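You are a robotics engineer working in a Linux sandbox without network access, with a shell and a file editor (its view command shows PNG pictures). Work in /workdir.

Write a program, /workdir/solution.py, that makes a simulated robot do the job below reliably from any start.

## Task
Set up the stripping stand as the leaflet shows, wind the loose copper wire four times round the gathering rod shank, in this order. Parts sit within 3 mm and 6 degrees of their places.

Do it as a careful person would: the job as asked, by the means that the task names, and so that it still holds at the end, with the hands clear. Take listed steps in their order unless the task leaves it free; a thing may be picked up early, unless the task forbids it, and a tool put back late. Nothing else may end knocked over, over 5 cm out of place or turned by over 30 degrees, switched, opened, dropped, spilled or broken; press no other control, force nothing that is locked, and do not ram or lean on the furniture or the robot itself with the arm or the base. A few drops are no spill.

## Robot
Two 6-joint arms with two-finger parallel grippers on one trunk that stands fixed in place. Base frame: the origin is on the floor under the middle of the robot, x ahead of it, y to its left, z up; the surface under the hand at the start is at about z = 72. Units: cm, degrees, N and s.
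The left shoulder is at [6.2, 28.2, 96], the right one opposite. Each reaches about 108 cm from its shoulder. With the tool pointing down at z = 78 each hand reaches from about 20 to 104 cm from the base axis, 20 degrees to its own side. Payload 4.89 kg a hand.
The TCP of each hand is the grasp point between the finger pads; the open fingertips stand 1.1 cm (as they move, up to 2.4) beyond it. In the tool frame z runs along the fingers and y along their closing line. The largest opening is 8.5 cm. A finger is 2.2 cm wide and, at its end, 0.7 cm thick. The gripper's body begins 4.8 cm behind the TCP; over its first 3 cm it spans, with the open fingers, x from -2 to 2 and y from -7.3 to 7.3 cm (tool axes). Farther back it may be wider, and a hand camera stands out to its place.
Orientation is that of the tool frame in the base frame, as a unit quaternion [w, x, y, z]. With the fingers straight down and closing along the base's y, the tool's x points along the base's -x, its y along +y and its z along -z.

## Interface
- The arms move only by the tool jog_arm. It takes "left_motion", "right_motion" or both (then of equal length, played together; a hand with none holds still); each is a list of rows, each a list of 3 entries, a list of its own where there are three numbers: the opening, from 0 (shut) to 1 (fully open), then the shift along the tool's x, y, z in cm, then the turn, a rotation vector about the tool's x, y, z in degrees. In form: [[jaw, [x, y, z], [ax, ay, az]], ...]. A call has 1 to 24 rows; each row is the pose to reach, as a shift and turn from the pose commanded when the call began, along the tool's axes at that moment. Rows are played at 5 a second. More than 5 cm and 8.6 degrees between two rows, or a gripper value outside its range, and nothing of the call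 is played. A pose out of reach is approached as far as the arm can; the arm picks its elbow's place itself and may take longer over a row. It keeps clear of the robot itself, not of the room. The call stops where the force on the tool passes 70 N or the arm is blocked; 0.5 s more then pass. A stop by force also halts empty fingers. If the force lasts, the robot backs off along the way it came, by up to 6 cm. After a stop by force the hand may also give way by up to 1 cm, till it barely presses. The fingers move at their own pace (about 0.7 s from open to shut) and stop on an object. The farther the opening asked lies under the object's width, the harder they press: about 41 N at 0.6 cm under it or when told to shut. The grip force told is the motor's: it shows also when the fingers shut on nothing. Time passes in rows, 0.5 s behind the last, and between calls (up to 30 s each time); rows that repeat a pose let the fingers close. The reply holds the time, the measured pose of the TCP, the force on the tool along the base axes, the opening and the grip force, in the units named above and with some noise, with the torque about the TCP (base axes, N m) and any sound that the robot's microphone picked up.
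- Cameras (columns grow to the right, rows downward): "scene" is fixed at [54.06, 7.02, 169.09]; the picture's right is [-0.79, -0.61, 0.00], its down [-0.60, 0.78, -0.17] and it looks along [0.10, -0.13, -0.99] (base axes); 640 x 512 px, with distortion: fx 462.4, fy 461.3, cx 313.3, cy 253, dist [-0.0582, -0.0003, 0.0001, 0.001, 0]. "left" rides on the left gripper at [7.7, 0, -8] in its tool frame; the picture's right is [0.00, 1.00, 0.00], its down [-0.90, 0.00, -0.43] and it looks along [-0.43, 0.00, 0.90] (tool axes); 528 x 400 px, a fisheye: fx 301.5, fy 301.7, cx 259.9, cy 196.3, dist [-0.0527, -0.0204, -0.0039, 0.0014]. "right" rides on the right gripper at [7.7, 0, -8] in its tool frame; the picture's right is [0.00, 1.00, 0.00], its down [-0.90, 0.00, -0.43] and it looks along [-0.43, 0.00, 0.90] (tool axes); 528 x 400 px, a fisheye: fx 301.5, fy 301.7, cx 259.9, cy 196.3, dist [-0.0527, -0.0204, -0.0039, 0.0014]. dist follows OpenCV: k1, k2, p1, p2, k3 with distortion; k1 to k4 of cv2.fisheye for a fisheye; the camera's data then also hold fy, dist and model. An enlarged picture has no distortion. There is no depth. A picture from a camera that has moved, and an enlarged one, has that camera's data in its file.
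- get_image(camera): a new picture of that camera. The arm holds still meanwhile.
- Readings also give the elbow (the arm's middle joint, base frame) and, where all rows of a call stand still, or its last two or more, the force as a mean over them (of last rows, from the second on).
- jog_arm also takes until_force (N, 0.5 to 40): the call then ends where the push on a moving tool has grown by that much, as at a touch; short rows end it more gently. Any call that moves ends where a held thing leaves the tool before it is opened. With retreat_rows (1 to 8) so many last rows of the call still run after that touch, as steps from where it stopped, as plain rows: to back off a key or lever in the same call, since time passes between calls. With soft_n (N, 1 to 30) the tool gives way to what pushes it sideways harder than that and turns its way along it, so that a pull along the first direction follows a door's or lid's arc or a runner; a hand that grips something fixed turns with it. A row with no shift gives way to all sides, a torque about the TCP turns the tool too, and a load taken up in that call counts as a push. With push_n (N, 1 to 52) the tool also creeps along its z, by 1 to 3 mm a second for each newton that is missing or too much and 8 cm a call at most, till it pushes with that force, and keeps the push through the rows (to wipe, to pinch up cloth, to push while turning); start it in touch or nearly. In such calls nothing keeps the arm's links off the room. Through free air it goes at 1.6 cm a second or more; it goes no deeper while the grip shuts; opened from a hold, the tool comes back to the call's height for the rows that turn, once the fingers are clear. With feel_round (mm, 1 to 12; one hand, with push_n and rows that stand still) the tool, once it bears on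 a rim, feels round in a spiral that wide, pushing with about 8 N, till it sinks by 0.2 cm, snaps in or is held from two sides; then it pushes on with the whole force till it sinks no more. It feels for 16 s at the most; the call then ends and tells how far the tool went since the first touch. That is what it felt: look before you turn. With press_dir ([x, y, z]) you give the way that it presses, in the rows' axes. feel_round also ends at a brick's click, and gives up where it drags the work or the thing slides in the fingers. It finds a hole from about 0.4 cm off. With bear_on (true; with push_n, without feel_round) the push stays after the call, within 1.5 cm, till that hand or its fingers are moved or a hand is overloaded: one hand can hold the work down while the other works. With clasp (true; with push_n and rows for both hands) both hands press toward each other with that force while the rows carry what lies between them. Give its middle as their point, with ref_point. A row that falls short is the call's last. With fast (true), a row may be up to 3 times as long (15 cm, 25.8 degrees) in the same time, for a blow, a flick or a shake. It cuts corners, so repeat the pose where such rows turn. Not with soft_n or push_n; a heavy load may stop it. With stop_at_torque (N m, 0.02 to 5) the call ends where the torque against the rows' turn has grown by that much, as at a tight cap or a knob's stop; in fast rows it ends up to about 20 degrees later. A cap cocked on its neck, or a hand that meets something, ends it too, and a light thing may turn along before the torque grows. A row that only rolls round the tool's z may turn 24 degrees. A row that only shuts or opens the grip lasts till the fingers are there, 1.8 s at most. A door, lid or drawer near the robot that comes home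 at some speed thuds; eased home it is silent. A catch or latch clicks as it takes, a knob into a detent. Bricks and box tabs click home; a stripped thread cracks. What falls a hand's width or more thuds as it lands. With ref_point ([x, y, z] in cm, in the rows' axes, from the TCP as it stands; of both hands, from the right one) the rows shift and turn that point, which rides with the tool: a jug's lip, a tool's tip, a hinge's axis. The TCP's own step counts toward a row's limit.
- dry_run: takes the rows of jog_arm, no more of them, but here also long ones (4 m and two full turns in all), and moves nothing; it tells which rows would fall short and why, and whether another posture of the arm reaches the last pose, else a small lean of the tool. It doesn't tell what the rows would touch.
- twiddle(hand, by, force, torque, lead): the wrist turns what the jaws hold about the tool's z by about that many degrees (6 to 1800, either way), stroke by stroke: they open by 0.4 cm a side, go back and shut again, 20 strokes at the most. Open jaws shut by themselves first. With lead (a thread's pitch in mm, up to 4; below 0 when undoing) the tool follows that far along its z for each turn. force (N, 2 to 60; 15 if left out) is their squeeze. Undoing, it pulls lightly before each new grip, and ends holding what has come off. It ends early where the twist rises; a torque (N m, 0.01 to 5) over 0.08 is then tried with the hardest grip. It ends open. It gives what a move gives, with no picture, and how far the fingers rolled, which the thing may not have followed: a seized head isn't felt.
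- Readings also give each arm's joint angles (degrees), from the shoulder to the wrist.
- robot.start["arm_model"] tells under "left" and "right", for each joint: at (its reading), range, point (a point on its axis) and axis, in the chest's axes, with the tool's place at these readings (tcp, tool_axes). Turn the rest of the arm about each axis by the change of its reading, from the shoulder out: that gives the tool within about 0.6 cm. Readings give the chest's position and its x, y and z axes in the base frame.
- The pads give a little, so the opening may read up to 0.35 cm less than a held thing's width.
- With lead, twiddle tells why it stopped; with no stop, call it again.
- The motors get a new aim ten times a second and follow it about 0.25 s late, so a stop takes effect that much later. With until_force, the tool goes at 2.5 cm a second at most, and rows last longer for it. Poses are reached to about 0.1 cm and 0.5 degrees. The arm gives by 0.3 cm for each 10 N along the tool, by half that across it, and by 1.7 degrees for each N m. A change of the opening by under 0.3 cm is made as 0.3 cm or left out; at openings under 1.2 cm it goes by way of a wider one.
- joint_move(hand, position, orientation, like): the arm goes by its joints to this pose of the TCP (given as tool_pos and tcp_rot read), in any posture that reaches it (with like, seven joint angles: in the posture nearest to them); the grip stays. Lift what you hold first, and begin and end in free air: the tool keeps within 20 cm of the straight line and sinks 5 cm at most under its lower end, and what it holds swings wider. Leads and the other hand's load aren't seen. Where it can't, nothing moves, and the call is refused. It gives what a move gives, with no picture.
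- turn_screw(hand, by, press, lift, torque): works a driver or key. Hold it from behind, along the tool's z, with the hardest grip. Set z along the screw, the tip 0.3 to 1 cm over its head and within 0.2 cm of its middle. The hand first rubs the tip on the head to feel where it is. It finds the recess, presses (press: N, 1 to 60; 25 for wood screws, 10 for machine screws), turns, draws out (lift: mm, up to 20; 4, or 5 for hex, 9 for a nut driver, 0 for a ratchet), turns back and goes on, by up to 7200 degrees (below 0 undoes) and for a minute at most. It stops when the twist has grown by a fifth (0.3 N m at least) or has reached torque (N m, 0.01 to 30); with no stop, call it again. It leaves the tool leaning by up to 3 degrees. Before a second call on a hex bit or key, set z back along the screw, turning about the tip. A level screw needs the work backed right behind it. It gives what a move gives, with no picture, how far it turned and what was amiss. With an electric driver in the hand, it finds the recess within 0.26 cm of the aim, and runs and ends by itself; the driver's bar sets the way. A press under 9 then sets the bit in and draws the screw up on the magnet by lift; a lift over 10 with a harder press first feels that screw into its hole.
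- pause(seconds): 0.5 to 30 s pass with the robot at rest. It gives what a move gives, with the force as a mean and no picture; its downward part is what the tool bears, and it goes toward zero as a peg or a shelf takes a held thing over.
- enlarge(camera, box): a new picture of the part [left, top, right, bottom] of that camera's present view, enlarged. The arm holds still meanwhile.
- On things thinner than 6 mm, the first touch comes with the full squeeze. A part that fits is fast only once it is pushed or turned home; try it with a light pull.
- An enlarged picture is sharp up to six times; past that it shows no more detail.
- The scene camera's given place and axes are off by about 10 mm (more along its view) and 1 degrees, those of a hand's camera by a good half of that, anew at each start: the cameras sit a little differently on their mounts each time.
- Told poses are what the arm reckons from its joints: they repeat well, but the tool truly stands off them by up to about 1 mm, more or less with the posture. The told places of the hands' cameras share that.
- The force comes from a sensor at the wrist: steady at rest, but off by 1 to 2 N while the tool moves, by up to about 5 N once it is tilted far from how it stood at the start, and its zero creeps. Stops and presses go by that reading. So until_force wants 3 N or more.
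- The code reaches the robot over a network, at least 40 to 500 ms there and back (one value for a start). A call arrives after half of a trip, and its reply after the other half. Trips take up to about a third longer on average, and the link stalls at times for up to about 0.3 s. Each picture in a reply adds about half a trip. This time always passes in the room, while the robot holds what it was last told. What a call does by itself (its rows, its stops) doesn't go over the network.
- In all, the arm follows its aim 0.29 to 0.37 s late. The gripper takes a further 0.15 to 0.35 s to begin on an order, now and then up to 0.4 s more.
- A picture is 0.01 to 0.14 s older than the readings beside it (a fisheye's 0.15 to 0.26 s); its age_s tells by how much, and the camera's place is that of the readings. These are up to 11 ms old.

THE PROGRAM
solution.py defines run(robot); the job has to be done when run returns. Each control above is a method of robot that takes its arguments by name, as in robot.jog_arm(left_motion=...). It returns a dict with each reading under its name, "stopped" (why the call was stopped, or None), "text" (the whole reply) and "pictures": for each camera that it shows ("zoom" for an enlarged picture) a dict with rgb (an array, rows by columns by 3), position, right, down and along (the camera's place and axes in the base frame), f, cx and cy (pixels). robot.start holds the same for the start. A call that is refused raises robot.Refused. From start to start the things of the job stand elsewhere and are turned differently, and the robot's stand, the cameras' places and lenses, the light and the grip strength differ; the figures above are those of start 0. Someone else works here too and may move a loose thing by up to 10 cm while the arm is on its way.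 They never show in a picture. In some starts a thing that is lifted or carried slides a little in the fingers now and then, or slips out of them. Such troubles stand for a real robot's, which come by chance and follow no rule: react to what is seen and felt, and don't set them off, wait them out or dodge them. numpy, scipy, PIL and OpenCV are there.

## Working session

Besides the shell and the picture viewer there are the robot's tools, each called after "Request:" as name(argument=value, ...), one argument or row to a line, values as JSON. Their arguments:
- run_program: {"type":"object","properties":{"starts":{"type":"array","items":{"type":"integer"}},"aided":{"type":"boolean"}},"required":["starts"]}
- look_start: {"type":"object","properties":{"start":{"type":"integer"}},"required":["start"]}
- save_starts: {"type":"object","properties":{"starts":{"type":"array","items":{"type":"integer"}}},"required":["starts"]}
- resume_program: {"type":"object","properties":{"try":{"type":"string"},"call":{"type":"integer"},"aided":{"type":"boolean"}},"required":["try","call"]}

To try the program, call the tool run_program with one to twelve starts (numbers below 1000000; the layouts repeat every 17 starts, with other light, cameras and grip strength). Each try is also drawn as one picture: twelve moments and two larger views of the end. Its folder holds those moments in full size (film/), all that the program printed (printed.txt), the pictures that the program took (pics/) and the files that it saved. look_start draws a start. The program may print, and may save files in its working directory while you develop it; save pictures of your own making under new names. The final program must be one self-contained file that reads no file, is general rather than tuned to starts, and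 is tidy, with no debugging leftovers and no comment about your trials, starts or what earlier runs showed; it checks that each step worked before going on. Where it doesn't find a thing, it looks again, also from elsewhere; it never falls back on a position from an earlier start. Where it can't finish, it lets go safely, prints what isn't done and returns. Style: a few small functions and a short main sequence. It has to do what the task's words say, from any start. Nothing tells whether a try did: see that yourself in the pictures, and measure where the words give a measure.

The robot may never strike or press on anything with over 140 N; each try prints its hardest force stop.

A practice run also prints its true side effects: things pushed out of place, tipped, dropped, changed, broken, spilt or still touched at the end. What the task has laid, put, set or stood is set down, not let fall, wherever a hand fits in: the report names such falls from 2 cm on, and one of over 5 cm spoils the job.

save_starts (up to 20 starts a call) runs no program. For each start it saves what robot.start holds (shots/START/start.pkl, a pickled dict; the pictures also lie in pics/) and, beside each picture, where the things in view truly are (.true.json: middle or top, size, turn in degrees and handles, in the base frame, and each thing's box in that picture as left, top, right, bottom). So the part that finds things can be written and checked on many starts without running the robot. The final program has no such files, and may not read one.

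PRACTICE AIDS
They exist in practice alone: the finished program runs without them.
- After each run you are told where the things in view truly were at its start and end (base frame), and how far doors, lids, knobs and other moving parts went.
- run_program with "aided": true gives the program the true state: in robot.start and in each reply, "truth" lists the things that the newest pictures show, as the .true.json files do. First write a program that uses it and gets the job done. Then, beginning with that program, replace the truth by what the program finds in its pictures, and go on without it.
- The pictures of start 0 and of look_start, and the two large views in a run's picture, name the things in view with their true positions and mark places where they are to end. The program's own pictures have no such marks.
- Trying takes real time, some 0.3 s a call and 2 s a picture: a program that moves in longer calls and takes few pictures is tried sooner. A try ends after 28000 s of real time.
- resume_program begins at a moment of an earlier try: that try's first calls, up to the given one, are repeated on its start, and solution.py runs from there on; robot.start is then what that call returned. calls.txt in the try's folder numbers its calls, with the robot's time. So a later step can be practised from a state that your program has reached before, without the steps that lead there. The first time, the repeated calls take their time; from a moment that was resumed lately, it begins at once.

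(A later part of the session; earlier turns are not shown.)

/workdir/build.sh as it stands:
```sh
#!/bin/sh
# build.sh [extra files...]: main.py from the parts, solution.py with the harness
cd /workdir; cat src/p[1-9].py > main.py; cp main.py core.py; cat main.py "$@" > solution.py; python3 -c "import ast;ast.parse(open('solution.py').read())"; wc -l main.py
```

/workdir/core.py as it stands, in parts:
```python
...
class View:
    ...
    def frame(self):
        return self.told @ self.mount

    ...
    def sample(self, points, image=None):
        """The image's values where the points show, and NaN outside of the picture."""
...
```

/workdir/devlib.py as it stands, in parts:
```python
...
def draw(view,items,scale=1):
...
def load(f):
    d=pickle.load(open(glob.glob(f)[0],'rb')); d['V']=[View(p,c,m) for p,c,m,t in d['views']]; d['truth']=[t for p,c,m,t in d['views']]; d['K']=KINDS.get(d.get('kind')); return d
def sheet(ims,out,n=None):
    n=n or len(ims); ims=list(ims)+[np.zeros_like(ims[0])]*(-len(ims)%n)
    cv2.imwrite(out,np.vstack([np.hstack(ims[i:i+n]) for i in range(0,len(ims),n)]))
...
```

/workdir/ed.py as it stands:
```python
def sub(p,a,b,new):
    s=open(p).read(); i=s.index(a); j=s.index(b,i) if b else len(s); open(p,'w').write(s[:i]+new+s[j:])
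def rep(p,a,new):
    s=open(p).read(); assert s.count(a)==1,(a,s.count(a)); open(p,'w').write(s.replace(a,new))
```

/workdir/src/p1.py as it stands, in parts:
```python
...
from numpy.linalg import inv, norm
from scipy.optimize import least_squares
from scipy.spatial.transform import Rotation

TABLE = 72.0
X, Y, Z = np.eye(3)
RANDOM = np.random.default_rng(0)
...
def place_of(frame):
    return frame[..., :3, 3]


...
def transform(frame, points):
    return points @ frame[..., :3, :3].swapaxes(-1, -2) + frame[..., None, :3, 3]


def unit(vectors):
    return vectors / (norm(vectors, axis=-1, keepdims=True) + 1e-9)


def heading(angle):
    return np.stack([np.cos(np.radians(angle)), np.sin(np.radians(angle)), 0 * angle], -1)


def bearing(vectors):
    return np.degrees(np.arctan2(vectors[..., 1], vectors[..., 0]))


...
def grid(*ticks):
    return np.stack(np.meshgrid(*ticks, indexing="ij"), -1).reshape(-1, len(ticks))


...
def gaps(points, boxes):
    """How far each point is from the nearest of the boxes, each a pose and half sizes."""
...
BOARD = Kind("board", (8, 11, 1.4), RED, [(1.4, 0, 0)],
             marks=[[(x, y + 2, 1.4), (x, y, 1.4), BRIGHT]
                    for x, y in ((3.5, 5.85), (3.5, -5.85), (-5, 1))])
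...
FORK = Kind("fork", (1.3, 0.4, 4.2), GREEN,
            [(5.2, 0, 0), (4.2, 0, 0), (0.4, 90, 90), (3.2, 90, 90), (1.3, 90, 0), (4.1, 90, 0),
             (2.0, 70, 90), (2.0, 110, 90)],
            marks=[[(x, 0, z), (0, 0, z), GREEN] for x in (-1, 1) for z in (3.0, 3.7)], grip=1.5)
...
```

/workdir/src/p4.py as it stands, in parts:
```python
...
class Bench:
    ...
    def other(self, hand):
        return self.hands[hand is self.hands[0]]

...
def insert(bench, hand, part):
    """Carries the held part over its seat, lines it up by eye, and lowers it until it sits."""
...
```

View /workdir/tmp/a.png

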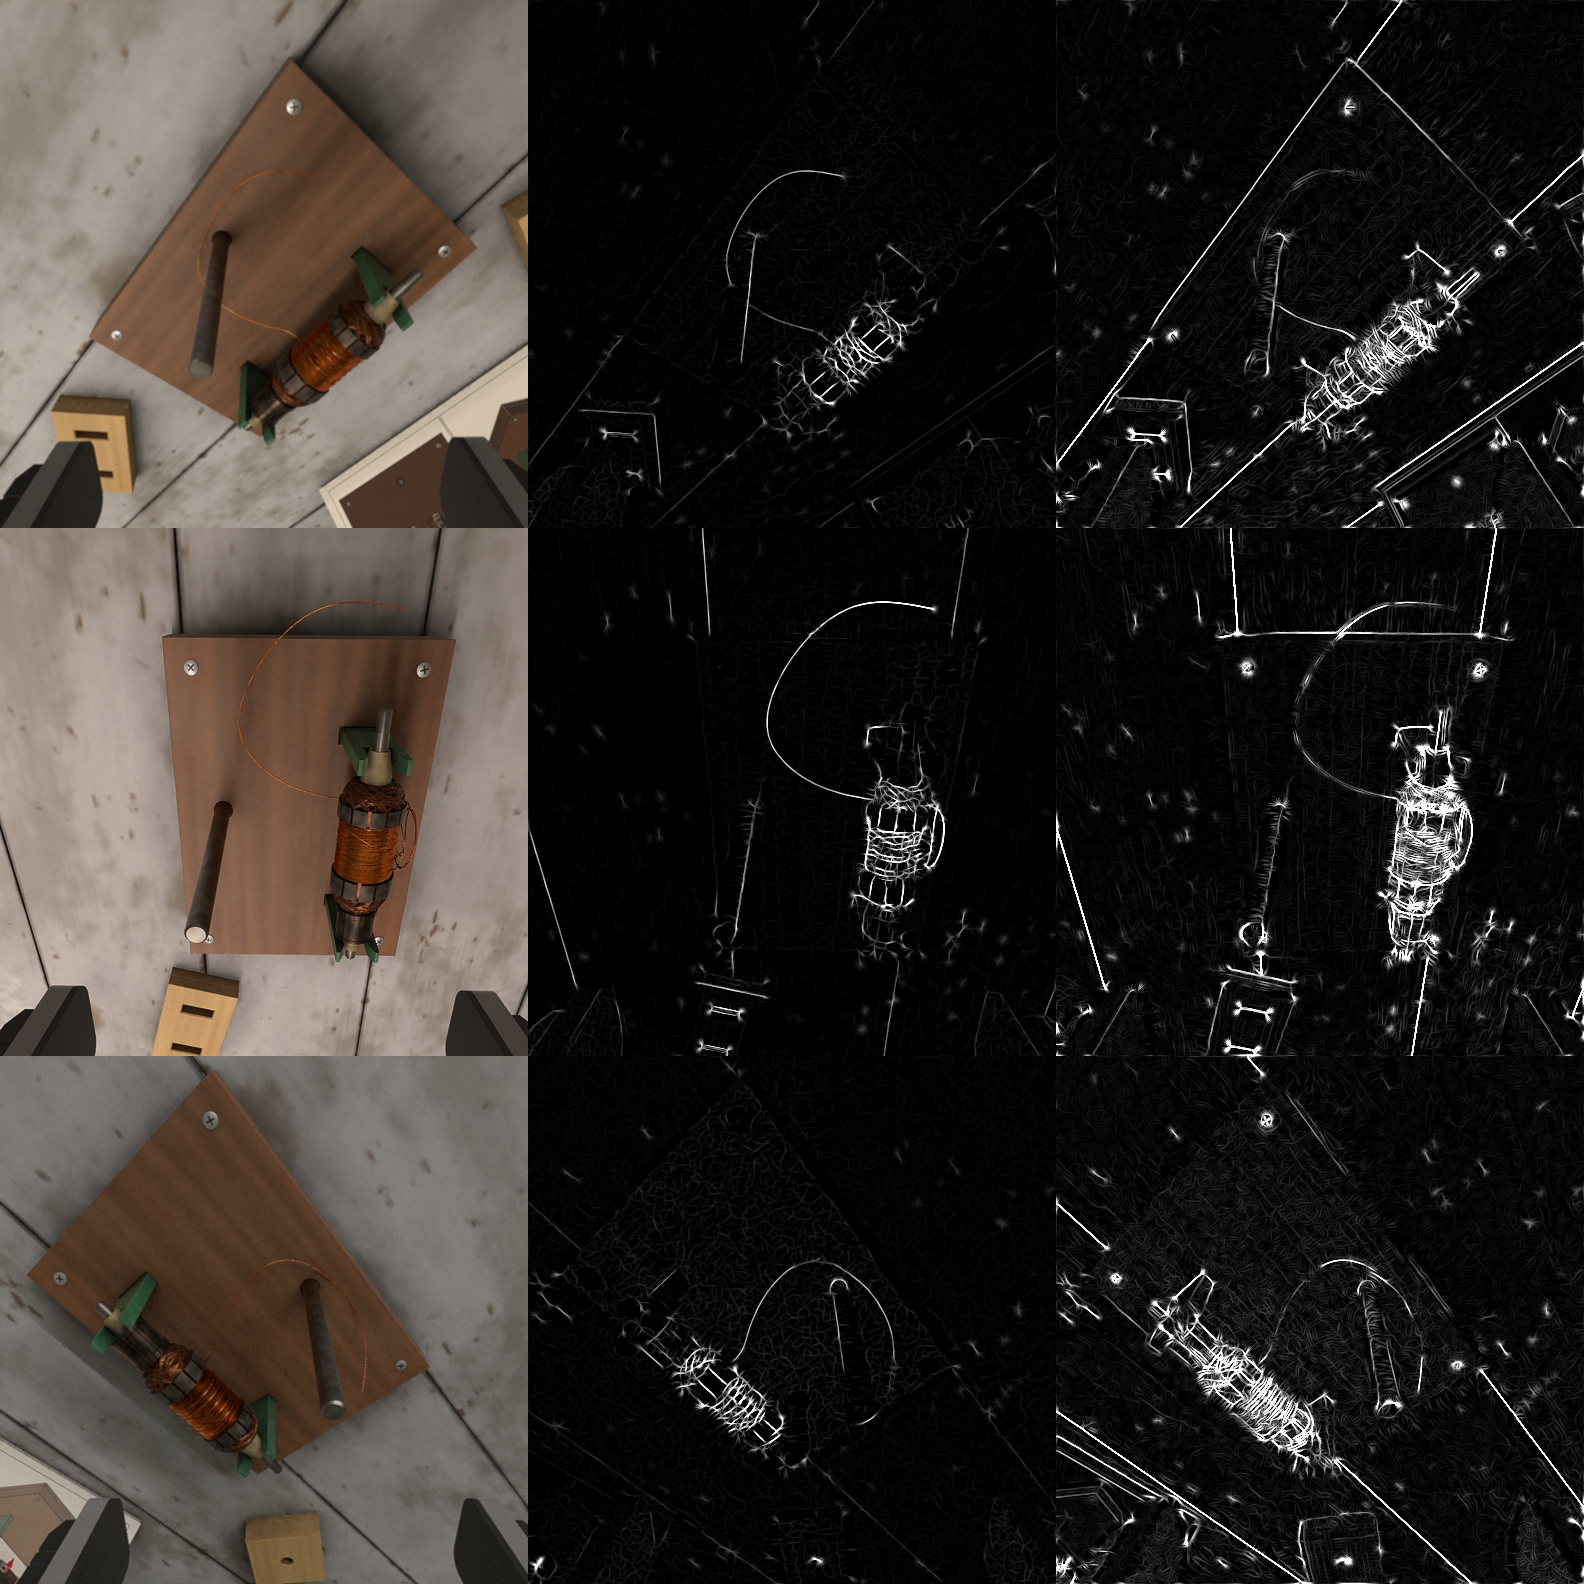

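```bash
cd /workdir && python3 - <<'E'
from ed import *
rep('src/p1.py','from scipy.optimize import least_squares\n','from scipy.optimize import least_squares\nfrom scipy.sparse.csgraph import dijkstra\nfrom scipy.spatial import KDTree\n')
E
cat > src/p5.py <<'E'


# ---------------------------------------------------------------- seeing the wire

def copper_lines(view):
    """How much each pixel looks like a thin copper line that stands alone, from 0 to 1."""
    red, offsets, lines = view.colour[..., 0] - view.colour[..., 2], grid(*[range(-8, 9)] * 2, [0]), []
    for angle in range(0, 180, 15):
        along, across = (offsets @ heading(angle + turn) for turn in (0, 90))
        kernels = [np.exp(-along ** 2 / 18 - (across - at) ** 2 / 0.6) for at in (0, -2.8, 2.8)]
        middle, *sides = [cv2.filter2D(red, -1, k.reshape(17, 17) / k.sum()) for k in kernels]
        lines.append(middle - np.max(sides, 0))
    lines = np.tanh(np.max(lines, 0) / 0.08)
    return np.clip(lines - 1.2 * cv2.GaussianBlur(lines, (0, 0), 7), 0, 1)[..., None]


def wire_points(views):
    """Points in space at which most of the views show a copper line."""
    images, cloud = [copper_lines(view) for view in views], []
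    for view, image in zip(views, images):
        pixels = RANDOM.permutation(np.argwhere(image[..., 0] > 0.3)[:, ::-1])[:900]
        rays = np.c_[(pixels - view.centre) / view.focal, np.ones(len(pixels))] @ view.frame[:3, :3].T
        drops = np.arange(TABLE + 0.3, TABLE + 19, 0.07) - view.frame[2, 3]
        points = place_of(view.frame) + (rays / rays[:, 2:])[:, None] * drops[:, None]
        shows = [np.nan_to_num(other.sample(points, lines)[..., 0]) for other, lines in zip(views, images)]
        support = np.sort(np.minimum(shows, 0.4), 0)[-5:].mean(0)
        cloud.append(points[range(len(points)), support.argmax(1)][support.max(1) > 0.34])
    return np.concatenate(cloud)


def free_end(cloud, anchors, solids):
    """The longest run of wire that leads out from the anchors, as points from there to its tip."""
    cloud = cloud[gaps(cloud, solids) > 0]
    cloud = cloud[KDTree(cloud).query_ball_point(cloud, 0.3, return_length=True) > 3]
    roots, tree = np.flatnonzero(gaps(cloud, anchors) < 1), KDTree(cloud)
    lengths, before, _ = dijkstra(tree.sparse_distance_matrix(tree, 1.0), False, roots, True, min_only=True)
    run = [np.nan_to_num(lengths, posinf=0).argmax()]
    while before[run[0]] >= 0:
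        run.insert(0, before[run[0]])
    return np.array([np.median(cloud[tree.query_ball_point(point, 0.3)], 0) for point in cloud[run]])
E
./build.sh harness.py; cat > tw.py <<'E'
from devlib import *
import sys
ims=[]
for f in sorted(glob.glob(sys.argv[1])):
    d=load(f); V=d['V'][::2]; t=time.time()
    c=wire_points(V); P=d['parts']
    body=[(P[3],np.array([1.8,1.8,3.8]))]
    run=free_end(c,body,body+[(P[2],np.array([.5,.5,8]))])
    L=norm(np.diff(run,axis=0),axis=1).sum(); sw=np.degrees(np.unwrap(np.radians(bearing(run-place_of(P[2])))))
    print(f[5:16],len(c),f'{time.time()-t:.1f}s len {L:.1f} sweep {sw[0]:.0f} {sw[-1]:.0f}',transform(inv(d['board']),run[[0,-1]]).round(2).tolist())
    v=V[1]; im=draw(v,[])
    for u in v.pixels(c): cv2.circle(im,tuple(int(x) for x in u),1,(255,255,0),-1)
    cv2.polylines(im,[v.pixels(run).astype(np.int32)],False,(0,255,255),1); cv2.circle(im,tuple(int(x) for x in v.pixels(run)[-1]),5,(0,0,255),1)
    ims.append(im[40:480,60:500])
sheet(ims,'tmp/a.png',4)
E
OMP_NUM_THREADS=1 python3 tw.py 'runs/026*/*wire.pkl'
```

```text
894 main.py
026_start17 5070 3.2s len 18.4 sweep -15 -280 [[1.25, -0.67, 3.7], [-3.79, 7.97, 4.15]]
026_start18 5243 3.1s len 18.5 sweep -15 -277 [[1.28, -0.63, 3.59], [-4.12, 7.75, 4.36]]
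026_start19 5208 3.1s len 18.2 sweep -16 -279 [[1.08, -0.67, 3.73], [-3.89, 7.97, 4.08]]
026_start20 5327 3.1s len 17.7 sweep -18 -279 [[0.88, -0.89, 3.66], [-3.92, 7.84, 3.67]]
026_start22 5040 3.2s len 18.6 sweep -16 -280 [[1.26, -0.8, 3.58], [-3.78, 7.82, 4.28]]
026_start23 5637 3.1s len 8.7 sweep -29 48 [[0.66, -2.11, 5.31], [-2.08, 4.27, 6.53]]
026_start24 5126 3.1s len 18.3 sweep -16 -280 [[1.13, -0.74, 3.66], [-3.81, 7.99, 4.08]]
026_start28 5069 3.0s len 17.5 sweep 21 52 [[0.71, 3.18, 4.15], [3.86, 12.48, 5.98]]
```

View /workdir/tmp/a.png

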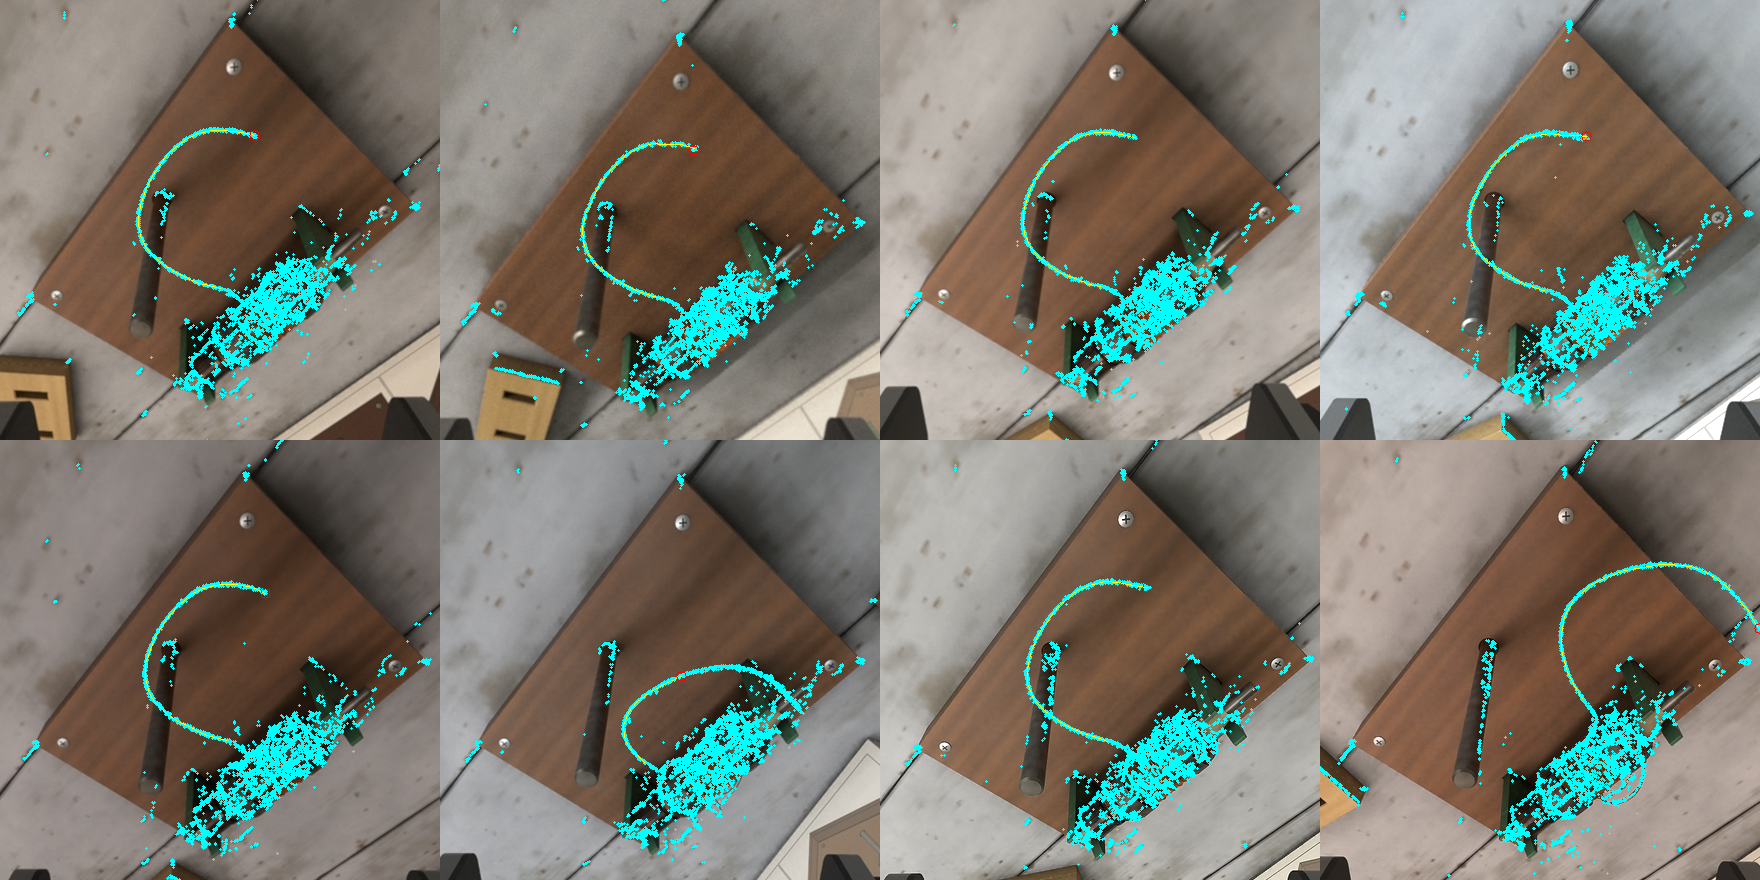

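```bash
cd /workdir && python3 - <<'E'
from ed import *
sub('src/p5.py','def free_end',None,'''def strands(cloud):
    """The points of the cloud that lie along thin lines, each moved to its line's middle."""
    kept = []
    for near in KDTree(cloud).query_ball_point(cloud, 0.5):
        if len(near) > 9:
            middle = np.median(cloud[near], 0)
            along = np.linalg.svd(cloud[near] - middle, full_matrices=False)[2][0]
            aside = norm(np.cross(cloud[near] - middle, along), axis=1)
            if np.quantile(aside, 0.75) < 0.09 and np.std(cloud[near] @ along) > 0.14:
                kept.append(middle)
    return np.reshape(kept, (-1, 3))


def free_end(cloud, anchors, solids):
    """The longest run of wire that leads out from the anchors, as points from there to its tip."""
    cloud = strands(cloud[gaps(cloud, solids) > 0])
    roots, tree = np.flatnonzero(gaps(cloud, anchors) < 1.5), KDTree(cloud)
    lengths, before, _ = dijkstra(tree.sparse_distance_matrix(tree, 1.5), False, roots, True, min_only=True)
    run = [np.nan_to_num(lengths, posinf=0).argmax()]
    while before[run[0]] >= 0:
        run.insert(0, before[run[0]])
    return cloud[run]
''')
rep('tw.py','for u in v.pixels(c):','for u in v.pixels(strands(c[gaps(c,body)>0])):')
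E
./build.sh harness.py;OMP_NUM_THREADS=1 python3 tw.py 'runs/026*/*wire.pkl'
```

```text
906 main.py
026_start17 5070 3.7s len 2.2 sweep -37 -43 [[2.48, -4.61, 5.98], [2.98, -6.32, 7.03]]
026_start18 5243 3.6s len 0.0 sweep 128 128 [[-13.23, 11.58, -1.11], [-13.23, 11.58, -1.11]]
026_start19 5208 3.5s len 0.0 sweep -31 -31 [[11.49, -8.84, -1.09], [11.49, -8.84, -1.09]]
026_start20 5327 3.5s len 0.0 sweep -53 -53 [[-2.6, -2.15, 2.54], [-2.6, -2.15, 2.54]]
026_start22 5040 3.5s len 0.0 sweep -35 -35 [[11.65, -10.3, -1.12], [11.65, -10.3, -1.12]]
026_start23 5637 4.0s len 2.6 sweep -30 -32 [[0.23, -2.0, 5.48], [-1.96, -0.86, 6.25]]
026_start24 5126 3.9s len 5.9 sweep -20 -83 [[0.69, -1.02, 3.45], [-4.69, -1.63, 1.98]]
026_start28 5069 4.0s len 2.2 sweep 17 30 [[1.46, 3.04, 4.15], [-0.62, 3.61, 4.15]]
```

View /workdir/tmp/a.png

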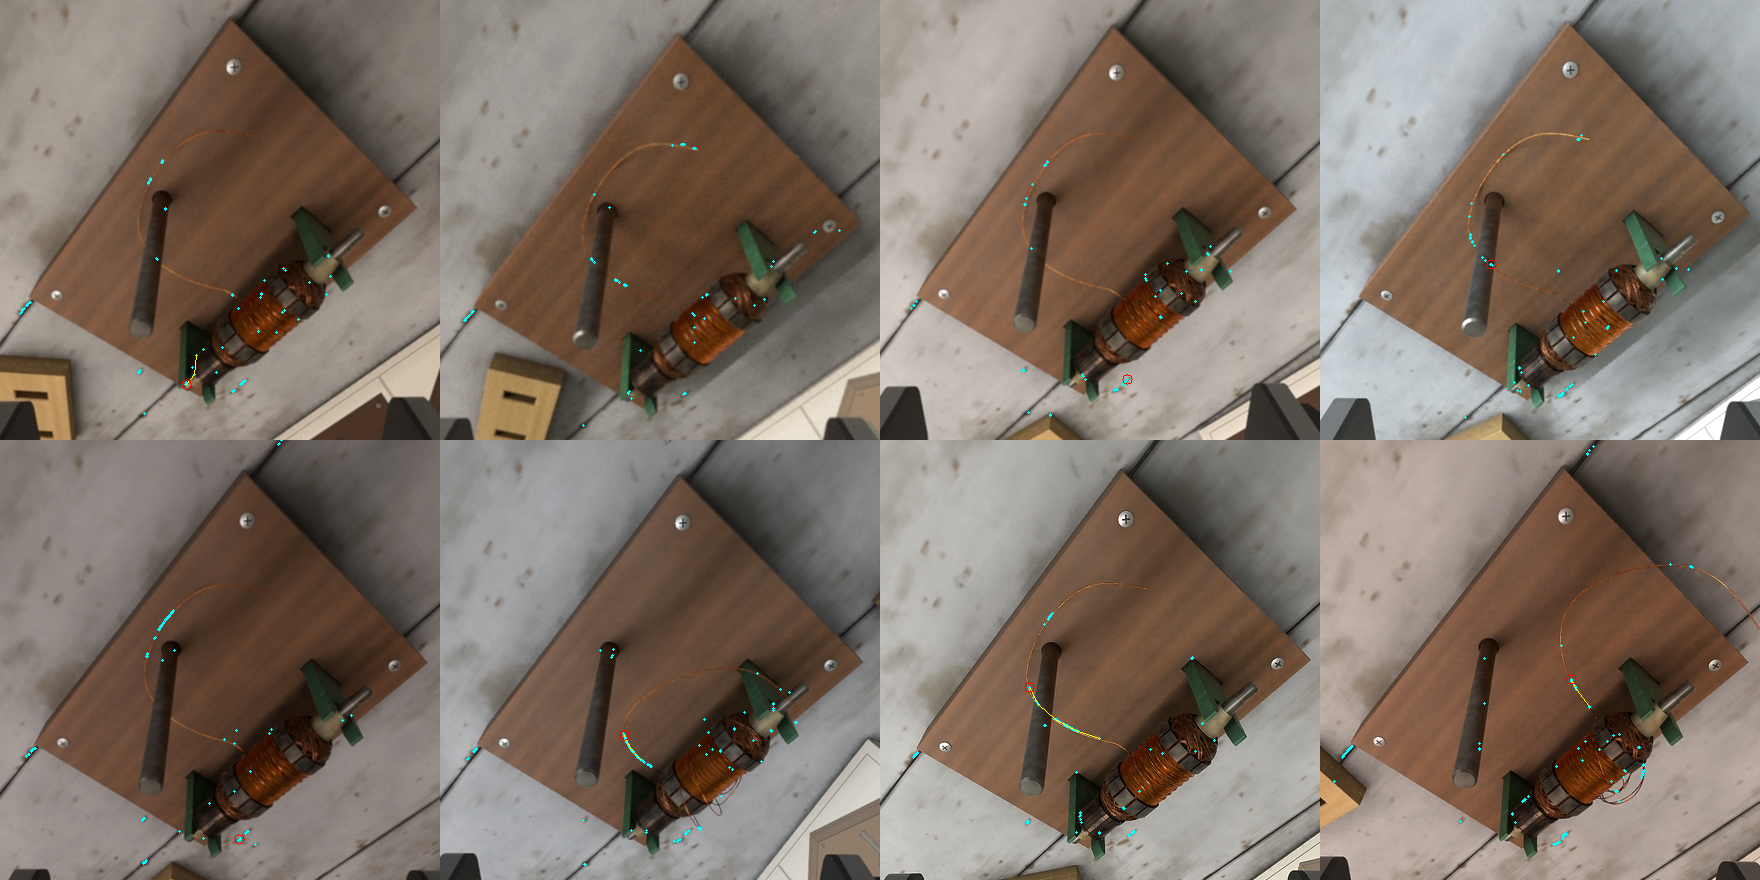

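```bash
cd /workdir && python3 - <<'E'
from ed import *
rep('src/p5.py','''        support = np.sort(np.minimum(shows, 0.4), 0)[-5:].mean(0)
        cloud.append(points[range(len(points)), support.argmax(1)][support.max(1) > 0.34])''','''        support = np.sort(np.sqrt(shows), 0)[-6:].mean(0)
        cloud.append(points[range(len(points)), support.argmax(1)][support.max(1) > 0.56])''')
rep('src/p5.py','< 0.09 and','< 0.13 and')
E
./build.sh harness.py;OMP_NUM_THREADS=1 python3 tw.py 'runs/026*/*wire.pkl'
```

```text
906 main.py
026_start17 5182 3.5s len 17.2 sweep -20 -279 [[0.58, -1.01, 3.59], [-3.91, 7.85, 4.01]]
026_start18 5405 3.5s len 15.2 sweep -21 -267 [[0.52, -1.05, 3.45], [-5.21, 6.73, 3.03]]
026_start19 5368 3.4s len 17.2 sweep -20 -278 [[0.57, -0.99, 3.59], [-4.03, 7.86, 4.01]]
026_start20 5497 3.3s len 17.1 sweep -21 -277 [[0.52, -1.12, 3.52], [-4.2, 7.59, 4.16]]
026_start22 5218 3.3s len 17.4 sweep -21 -280 [[0.58, -1.16, 3.51], [-3.87, 7.79, 4.21]]
026_start23 5782 3.6s len 17.3 sweep -30 36 [[0.22, -1.98, 5.55], [4.49, 8.04, 5.27]]
026_start24 5277 3.5s len 17.2 sweep -21 -280 [[0.54, -1.05, 3.59], [-3.87, 7.89, 4.01]]
026_start28 5198 3.6s len 16.2 sweep 24 53 [[0.23, 3.33, 4.22], [3.48, 12.55, 5.56]]
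```

View /workdir/tmp/a.png

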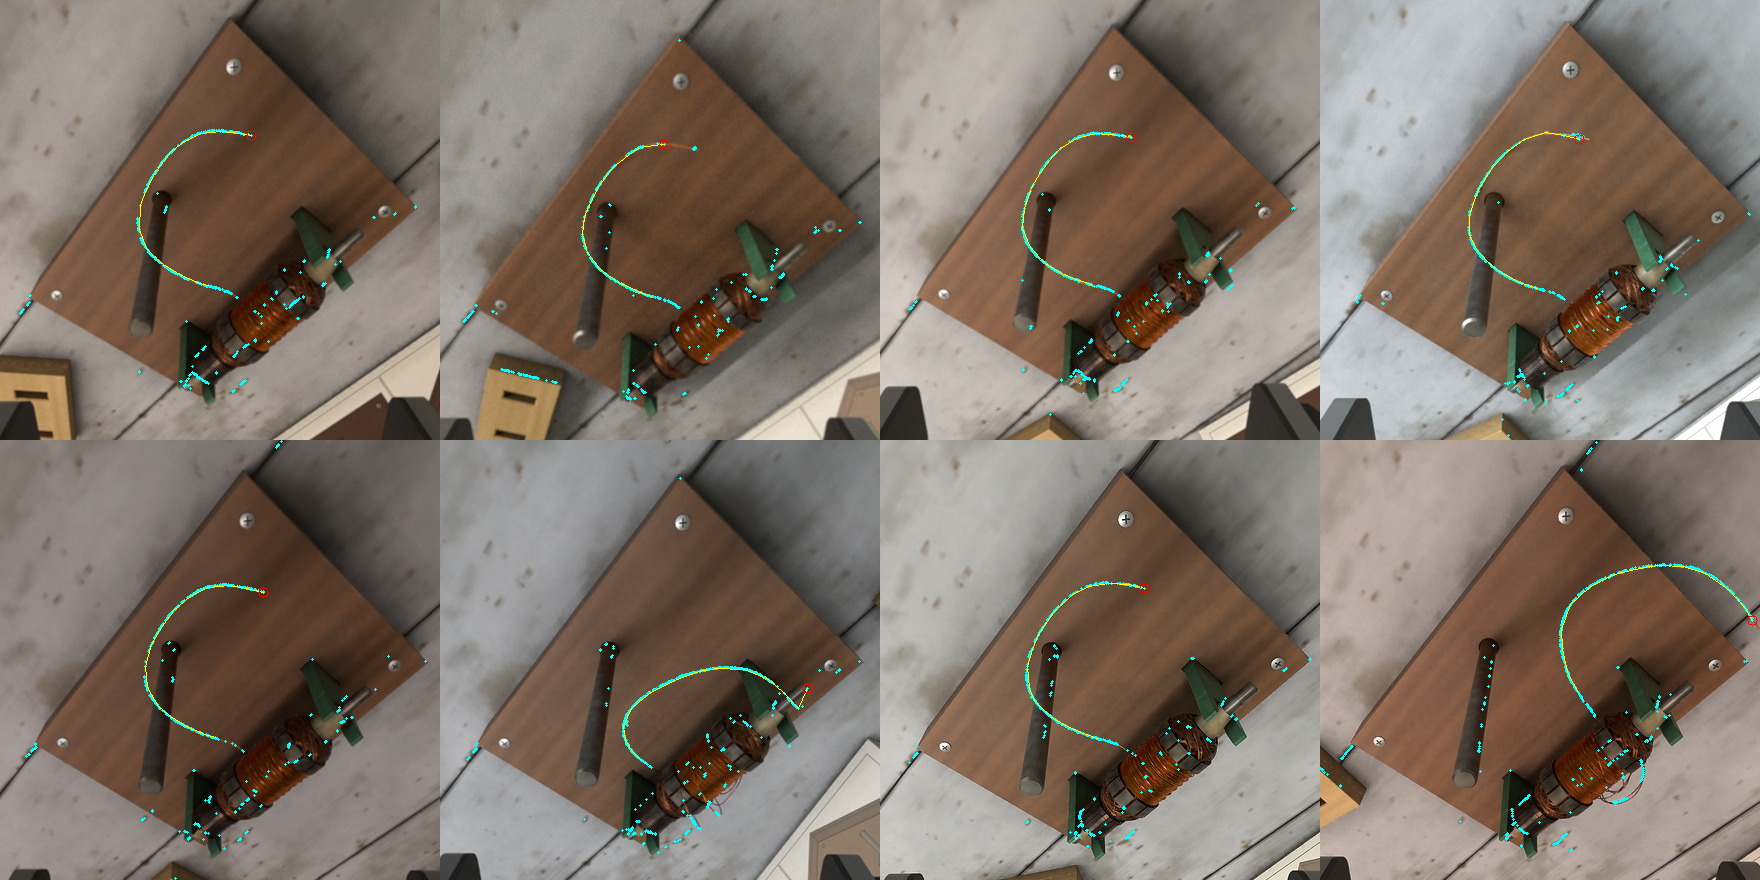

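```bash
cd /workdir && cat > src/p5.py <<'E'


# ---------------------------------------------------------------- seeing the wire

def copper_lines(view):
    """For each pixel: how much it looks like a lone, thin copper line, up to 1, and the cosine
    and sine of twice that line's angle."""
    red, offsets = view.colour[..., 0] - view.colour[..., 2], grid(*[range(-8, 9)] * 2, [0])
    angles, lines = np.arange(0, 180, 15), []
    for angle in angles:
        across, along = (offsets @ heading(turn - angle) for turn in (0, 90))
        kernels = [np.exp(-along ** 2 / 18 - (across - at) ** 2 / 0.6) for at in (0, -2.8, 2.8)]
        middle, *sides = [cv2.filter2D(red, -1, k.reshape(17, 17) / k.sum()) for k in kernels]
        lines.append(np.maximum(middle - np.max(sides, 0), 0))
    strength = np.tanh(np.max(lines, 0) / 0.07)
    strength = np.maximum(strength - cv2.GaussianBlur(strength, (0, 0), 7), 0)
    return np.dstack([strength, np.stack(lines, -1) ** 3 @ heading(2 * angles)[:, :2]]).astype(np.float32)


def shows_wire(view, lines, points, ways):
    """How well the view shows a wire that runs through each point in each of the ways."""
    strength, cosine, sine = np.nan_to_num(view.sample(points, lines)).T
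    seen = heading(np.degrees(np.arctan2(sine, cosine)) / 2) @ view.frame[:3, :3].T
    normals = unit(np.cross(points - place_of(view.frame), seen))
    return np.sqrt(strength)[:, None] * np.exp(-(normals @ ways.T / 0.35) ** 2)


def wire_points(views, solids):
    """Points outside of the solids at which most views show a wire, and its way at each."""
    sights, cloud = [(view, copper_lines(view)) for view in views], []
    for view, lines in sights:
        pixels = RANDOM.permutation(np.argwhere(lines[..., 0] > 0.3)[:, ::-1])[:1500]
        rays = np.c_[(pixels - view.centre) / view.focal, np.ones(len(pixels))] @ view.frame[:3, :3].T
        drops = np.arange(TABLE + 0.3, TABLE + 19, 0.07) - view.frame[2, 3]
        points = place_of(view.frame) + (rays / rays[:, 2:])[:, None] * drops[:, None]
        support = sum(np.nan_to_num(other.sample(points, seen)[..., 0]) ** 0.5 for other, seen in sights)
        cloud.extend(points[range(len(points)), support.argmax(1)])
    cloud, ways = np.array(cloud)[gaps(np.array(cloud), solids) > 0], unit(RANDOM.normal(size=(400, 3)))
    support = np.sort([shows_wire(*sight, cloud, ways) for sight in sights], 0)[-6:].mean(0)
    return cloud[support.max(1) > 0.5], ways[support.argmax(1)][support.max(1) > 0.5]


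def free_end(cloud, ways, anchors):
    """The longest run of wire that leads out from the anchors, as points from there to its tip."""
    steps = cloud[:, None] - cloud
    lengths, aside = norm(steps, axis=-1), norm(np.cross(steps, ways), axis=-1)
    linked = (lengths < 1.5) & (np.maximum(aside, aside.T) < 0.08 + 0.35 * lengths)
    roots = np.flatnonzero(gaps(cloud, anchors) < 1.5)
    reach, before, _ = dijkstra(lengths * linked, False, roots, True, min_only=True)
    run = [np.nan_to_num(reach, posinf=0).argmax()]
    while before[run[0]] >= 0:
        run.insert(0, before[run[0]])
    return cloud[run]
E
python3 - <<'E'
from ed import *
rep('src/p1.py','from scipy.spatial import KDTree\n','')
sub('tw.py','    c=wire_points','    L=','''    P=d['parts']
    body=[(P[3],np.array([1.8,1.8,3.8]))]
    c,w=wire_points(V,body+[(P[2],np.array([.55,.55,8])),(P[3],np.array([.6,.6,8])),(P[0],FORK.half+.1),(P[1],FORK.half+.1),(d['board'],BOARD.half)])
    run=free_end(c,w,body)
''')
rep('tw.py','strands(c[gaps(c,body)>0])','c')
E
./build.sh harness.py;OMP_NUM_THREADS=1 python3 tw.py 'runs/026*/*wire.pkl'
```

```text
906 main.py
026_start17 3531 6.0s len 17.3 sweep -21 -279 [[0.49, -1.11, 3.66], [-3.79, 8.06, 4.36]]
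026_start18 3402 6.1s len 17.4 sweep -21 -278 [[0.46, -1.03, 3.52], [-3.98, 7.86, 4.5]]
026_start19 3646 6.1s len 17.2 sweep -21 -279 [[0.47, -1.09, 3.66], [-3.85, 8.05, 4.15]]
026_start20 3678 6.1s len 17.4 sweep -22 -271 [[0.46, -1.15, 3.59], [-4.88, 6.95, 4.86]]
026_start22 3752 6.2s len 17.4 sweep -22 -281 [[0.51, -1.18, 3.58], [-3.73, 7.92, 4.28]]
026_start23 4188 6.7s len 19.5 sweep -30 39 [[0.16, -1.96, 5.55], [5.03, 9.16, 3.73]]
026_start24 3172 5.4s len 17.3 sweep -21 -280 [[0.48, -1.07, 3.66], [-3.83, 8.07, 4.22]]
026_start28 3530 6.1s len 16.8 sweep 23 51 [[0.2, 3.29, 4.22], [4.08, 12.39, 5.84]]
```

View /workdir/tmp/a.png

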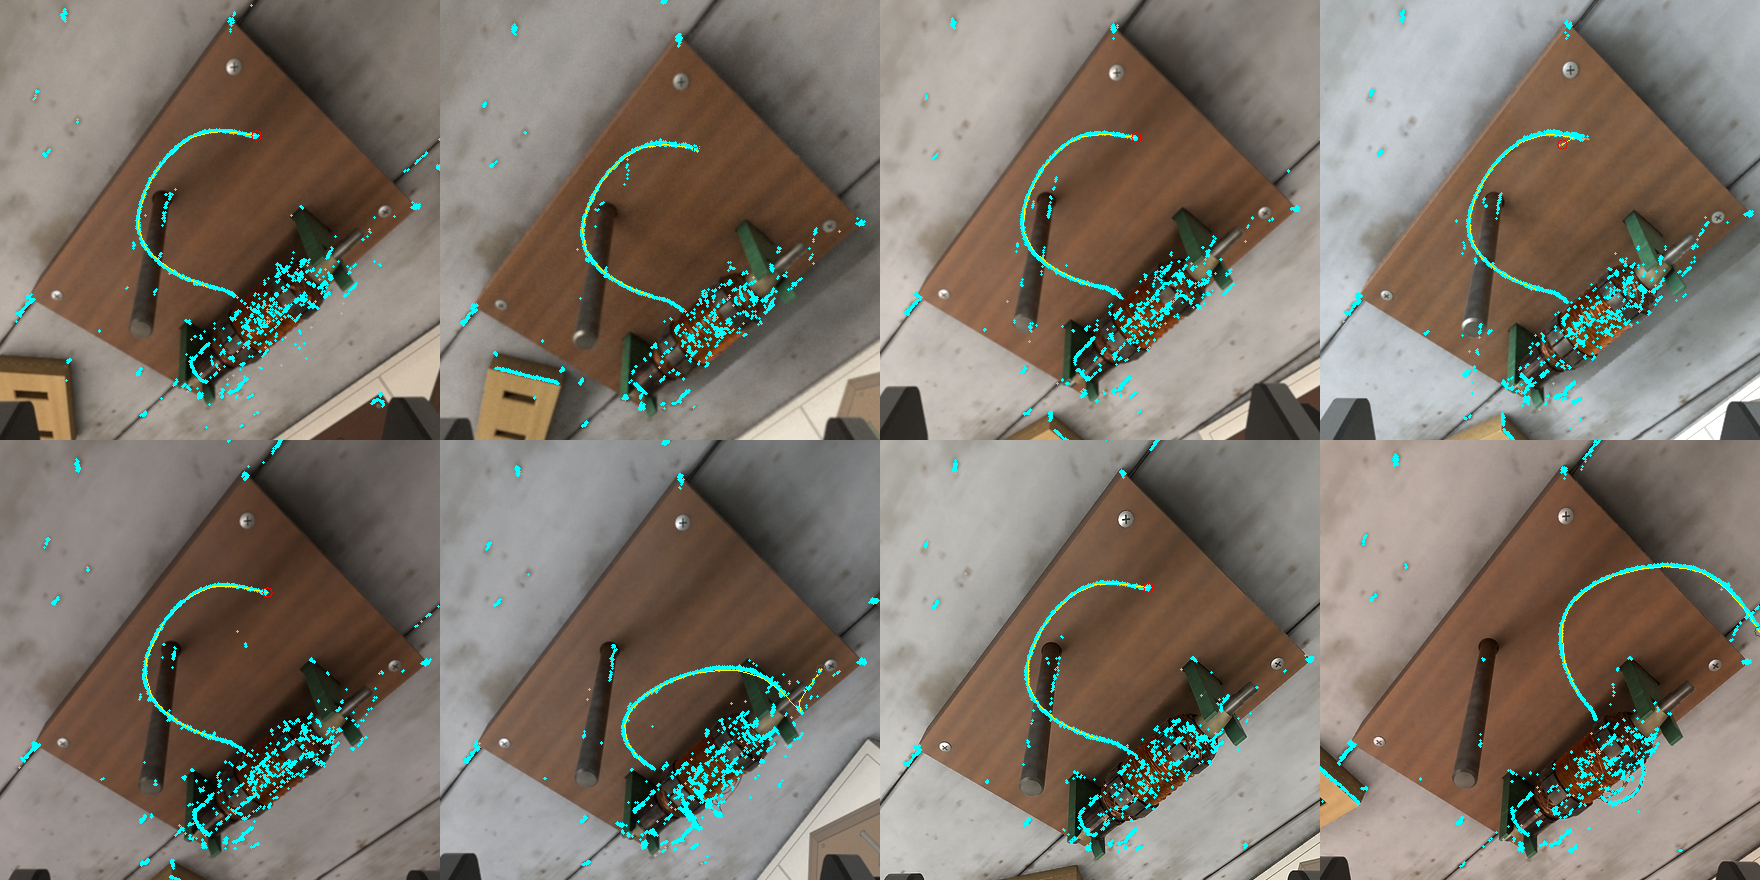

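```bash
cd /workdir && cat > tw2.py <<'E'
from devlib import *
import sys
from scipy.spatial import KDTree
S=[];W=[]
for f in sorted(glob.glob('runs/026*/*wire.pkl')):
    d=load(f); V=d['V'][::2]; P=d['parts']
    body=[(P[3],np.array([1.8,1.8,3.8]))]
    c,w=wire_points(V,body+[(P[2],np.array([.55,.55,8])),(P[3],np.array([.6,.6,8])),(P[0],FORK.half+.1),(P[1],FORK.half+.1),(d['board'],BOARD.half)])
    run=free_end(c,w,body)
    s=np.r_[0,np.cumsum(norm(np.diff(run,axis=0),axis=1))]; q=np.arange(0,min(s[-1],16.5),.05)
    dense=np.c_[[np.interp(q,s,run[:,k]) for k in range(3)]].T
    dist=KDTree(dense).query(c)[0]
    sh=np.array([np.diagonal(shows_wire(v,copper_lines(v),c,w)) for v in V]).T
    wire=dist<.15; clutter=(dist>1.2)&(gaps(c,body)>1.5)&(c[:,2]>75)&(norm(c-run[-1],axis=1)>1.5)
    o=np.sort(sh,1)
    print(f[9:16],wire.sum(),clutter.sum(),'wire',np.median(o[wire],0).round(2),'clutter',np.median(o[clutter],0).round(2))
    S.append((o,wire,clutter,dense,c))
for name,fn in dict(b5=lambda o:o[:,-5:].mean(1),b6=lambda o:o[:,-6:].mean(1),b7=lambda o:o[:,-7:].mean(1),b8=lambda o:o.mean(1),k5=lambda o:o[:,-5],k6=lambda o:o[:,-6],m=lambda o:o[:,2:5].mean(1)).items():
    out=[];cl=[]
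    for o,wire,clutter,dense,c in S:
        v=fn(o); near=KDTree(c).query_ball_point(dense[::6],.25)
        out.append(np.sort([np.sort(np.r_[0,0,0,v[n]])[-3] for n in near])[2]); cl.append(np.sort(np.r_[0,0,0,0,0,v[clutter]])[-5])
    print(name,'weak wire',np.round(out,2),'strong clutter',np.round(cl,2))
E
OMP_NUM_THREADS=1 python3 tw2.py
```

```text
start17 657 510 wire [0.25 0.74 0.79 0.82 0.84 0.86 0.87 0.88] clutter [0.   0.02 0.2  0.44 0.59 0.67 0.74 0.81]
start18 560 401 wire [0.01 0.57 0.67 0.72 0.76 0.8  0.83 0.86] clutter [0.   0.04 0.23 0.47 0.58 0.66 0.72 0.79]
start19 817 444 wire [0.49 0.74 0.8  0.83 0.84 0.86 0.87 0.89] clutter [0.   0.03 0.2  0.42 0.57 0.66 0.73 0.81]
start20 543 544 wire [0.03 0.63 0.73 0.78 0.81 0.84 0.86 0.88] clutter [0.   0.02 0.22 0.43 0.58 0.67 0.74 0.8 ]
start22 750 502 wire [0.24 0.75 0.81 0.84 0.86 0.87 0.89 0.9 ] clutter [0.   0.04 0.24 0.43 0.59 0.66 0.74 0.8 ]
start23 655 555 wire [0.32 0.74 0.79 0.82 0.85 0.86 0.88 0.9 ] clutter [0.   0.02 0.23 0.47 0.6  0.69 0.75 0.8 ]
start24 766 452 wire [0.21 0.74 0.82 0.85 0.87 0.88 0.89 0.91] clutter [0.   0.04 0.24 0.46 0.57 0.65 0.71 0.79]
start28 746 359 wire [0.54 0.68 0.77 0.81 0.84 0.86 0.89 0.9 ] clutter [0.   0.1  0.28 0.46 0.58 0.65 0.71 0.78]
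b5 weak wire [0.85 0.68 0.86 0.61 0.87 0.   0.87 0.86] strong clutter [0.79 0.79 0.78 0.77 0.75 0.81 0.76 0.76]
b6 weak wire [0.84 0.64 0.84 0.53 0.85 0.   0.86 0.85] strong clutter [0.71 0.69 0.71 0.72 0.72 0.76 0.69 0.73]
b7 weak wire [0.8  0.56 0.81 0.46 0.83 0.   0.78 0.8 ] strong clutter [0.64 0.64 0.63 0.7  0.69 0.7  0.66 0.69]
b8 weak wire [0.72 0.49 0.73 0.4  0.74 0.   0.7  0.7 ] strong clutter [0.57 0.58 0.55 0.66 0.63 0.61 0.62 0.66]
k5 weak wire [0.81 0.54 0.83 0.33 0.84 0.   0.84 0.81] strong clutter [0.69 0.7  0.69 0.7  0.69 0.75 0.66 0.69]
k6 weak wire [0.77 0.41 0.79 0.21 0.8  0.   0.8  0.78] strong clutter [0.58 0.62 0.57 0.66 0.65 0.68 0.59 0.64]
m weak wire [0.8  0.52 0.82 0.35 0.82 0.   0.83 0.81] strong clutter [0.62 0.65 0.63 0.69 0.68 0.72 0.64 0.67]
```

```bash
cd /workdir && python3 - <<'E'
from ed import *
rep('src/p5.py','''"""Points outside of the solids at which most views show a wire, and its way at each."""''','''"""Points outside of the solids that may be wire, its way at each, and how well it shows."""''')
rep('src/p5.py','''    return cloud[support.max(1) > 0.5], ways[support.argmax(1)][support.max(1) > 0.5]
''','''    kept = np.argsort(-support.max(1))[:2500]
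    return cloud[kept], ways[support[kept].argmax(1)], support[kept].max(1)
''')
sub('src/p5.py','def free_end',None,'''def free_end(cloud, ways, support, anchors):
    """The longest clear run of wire that leads out from the anchors, as points up to its tip."""
    steps = cloud[:, None] - cloud
    lengths, aside = norm(steps, axis=-1), norm(np.cross(steps, ways), axis=-1)
    doubt = (np.maximum(0.82 - support, 0) / 0.25) ** 2 + (aside / (0.15 + 0.5 * lengths)) ** 2 / 2
    costs = lengths * (0.02 + doubt + doubt.T + lengths ** 2) * (lengths < 2)
    roots = np.flatnonzero(gaps(cloud, anchors) < 1.5)
    spent, before, _ = dijkstra(costs, False, roots, True, min_only=True)
    runs = {}
    for i in np.argsort(spent)[:np.isfinite(spent).sum()]:
        runs[i] = runs.get(before[i], []) + [i]
    return cloud[max(runs.values(), key=lambda run: lengths[run[1:], run[:-1]].sum() - spent[run[-1]], default=[])]
''')
rep('tw.py','c,w=wire','c,w,su=wire')
rep('tw.py','free_end(c,w,body)','free_end(c,w,su,body)')
rep('tw.py','for u in v.pixels(c)','for u in v.pixels(c[:0])')
E
./build.sh harness.py;OMP_NUM_THREADS=1 python3 tw.py 'runs/026*/*wire.pkl'
```

```text
908 main.py
026_start17 2500 5.6s len 18.5 sweep -21 -279 [[0.54, -1.05, 3.59], [-3.82, 7.97, 4.29]]
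026_start18 2500 5.5s len 16.0 sweep -20 -265 [[0.54, -1.01, 3.45], [-5.39, 6.52, 3.1]]
026_start19 2500 5.6s len 18.3 sweep -20 -279 [[0.56, -1.0, 3.59], [-3.92, 7.91, 4.29]]
026_start20 2500 5.4s len 16.0 sweep -21 -269 [[0.53, -1.12, 3.52], [-5.09, 6.76, 2.83]]
026_start22 2500 5.5s len 18.5 sweep -22 -280 [[0.61, -1.19, 3.51], [-3.83, 7.82, 4.42]]
026_start23 2500 5.5s len 15.3 sweep -30 37 [[0.16, -1.96, 5.55], [2.78, 7.03, 6.81]]
026_start24 2500 5.4s len 18.5 sweep -21 -280 [[0.52, -1.1, 3.59], [-3.79, 7.95, 4.29]]
026_start28 2500 5.5s len 17.7 sweep 23 52 [[0.2, 3.29, 4.22], [3.93, 12.42, 5.98]]
```

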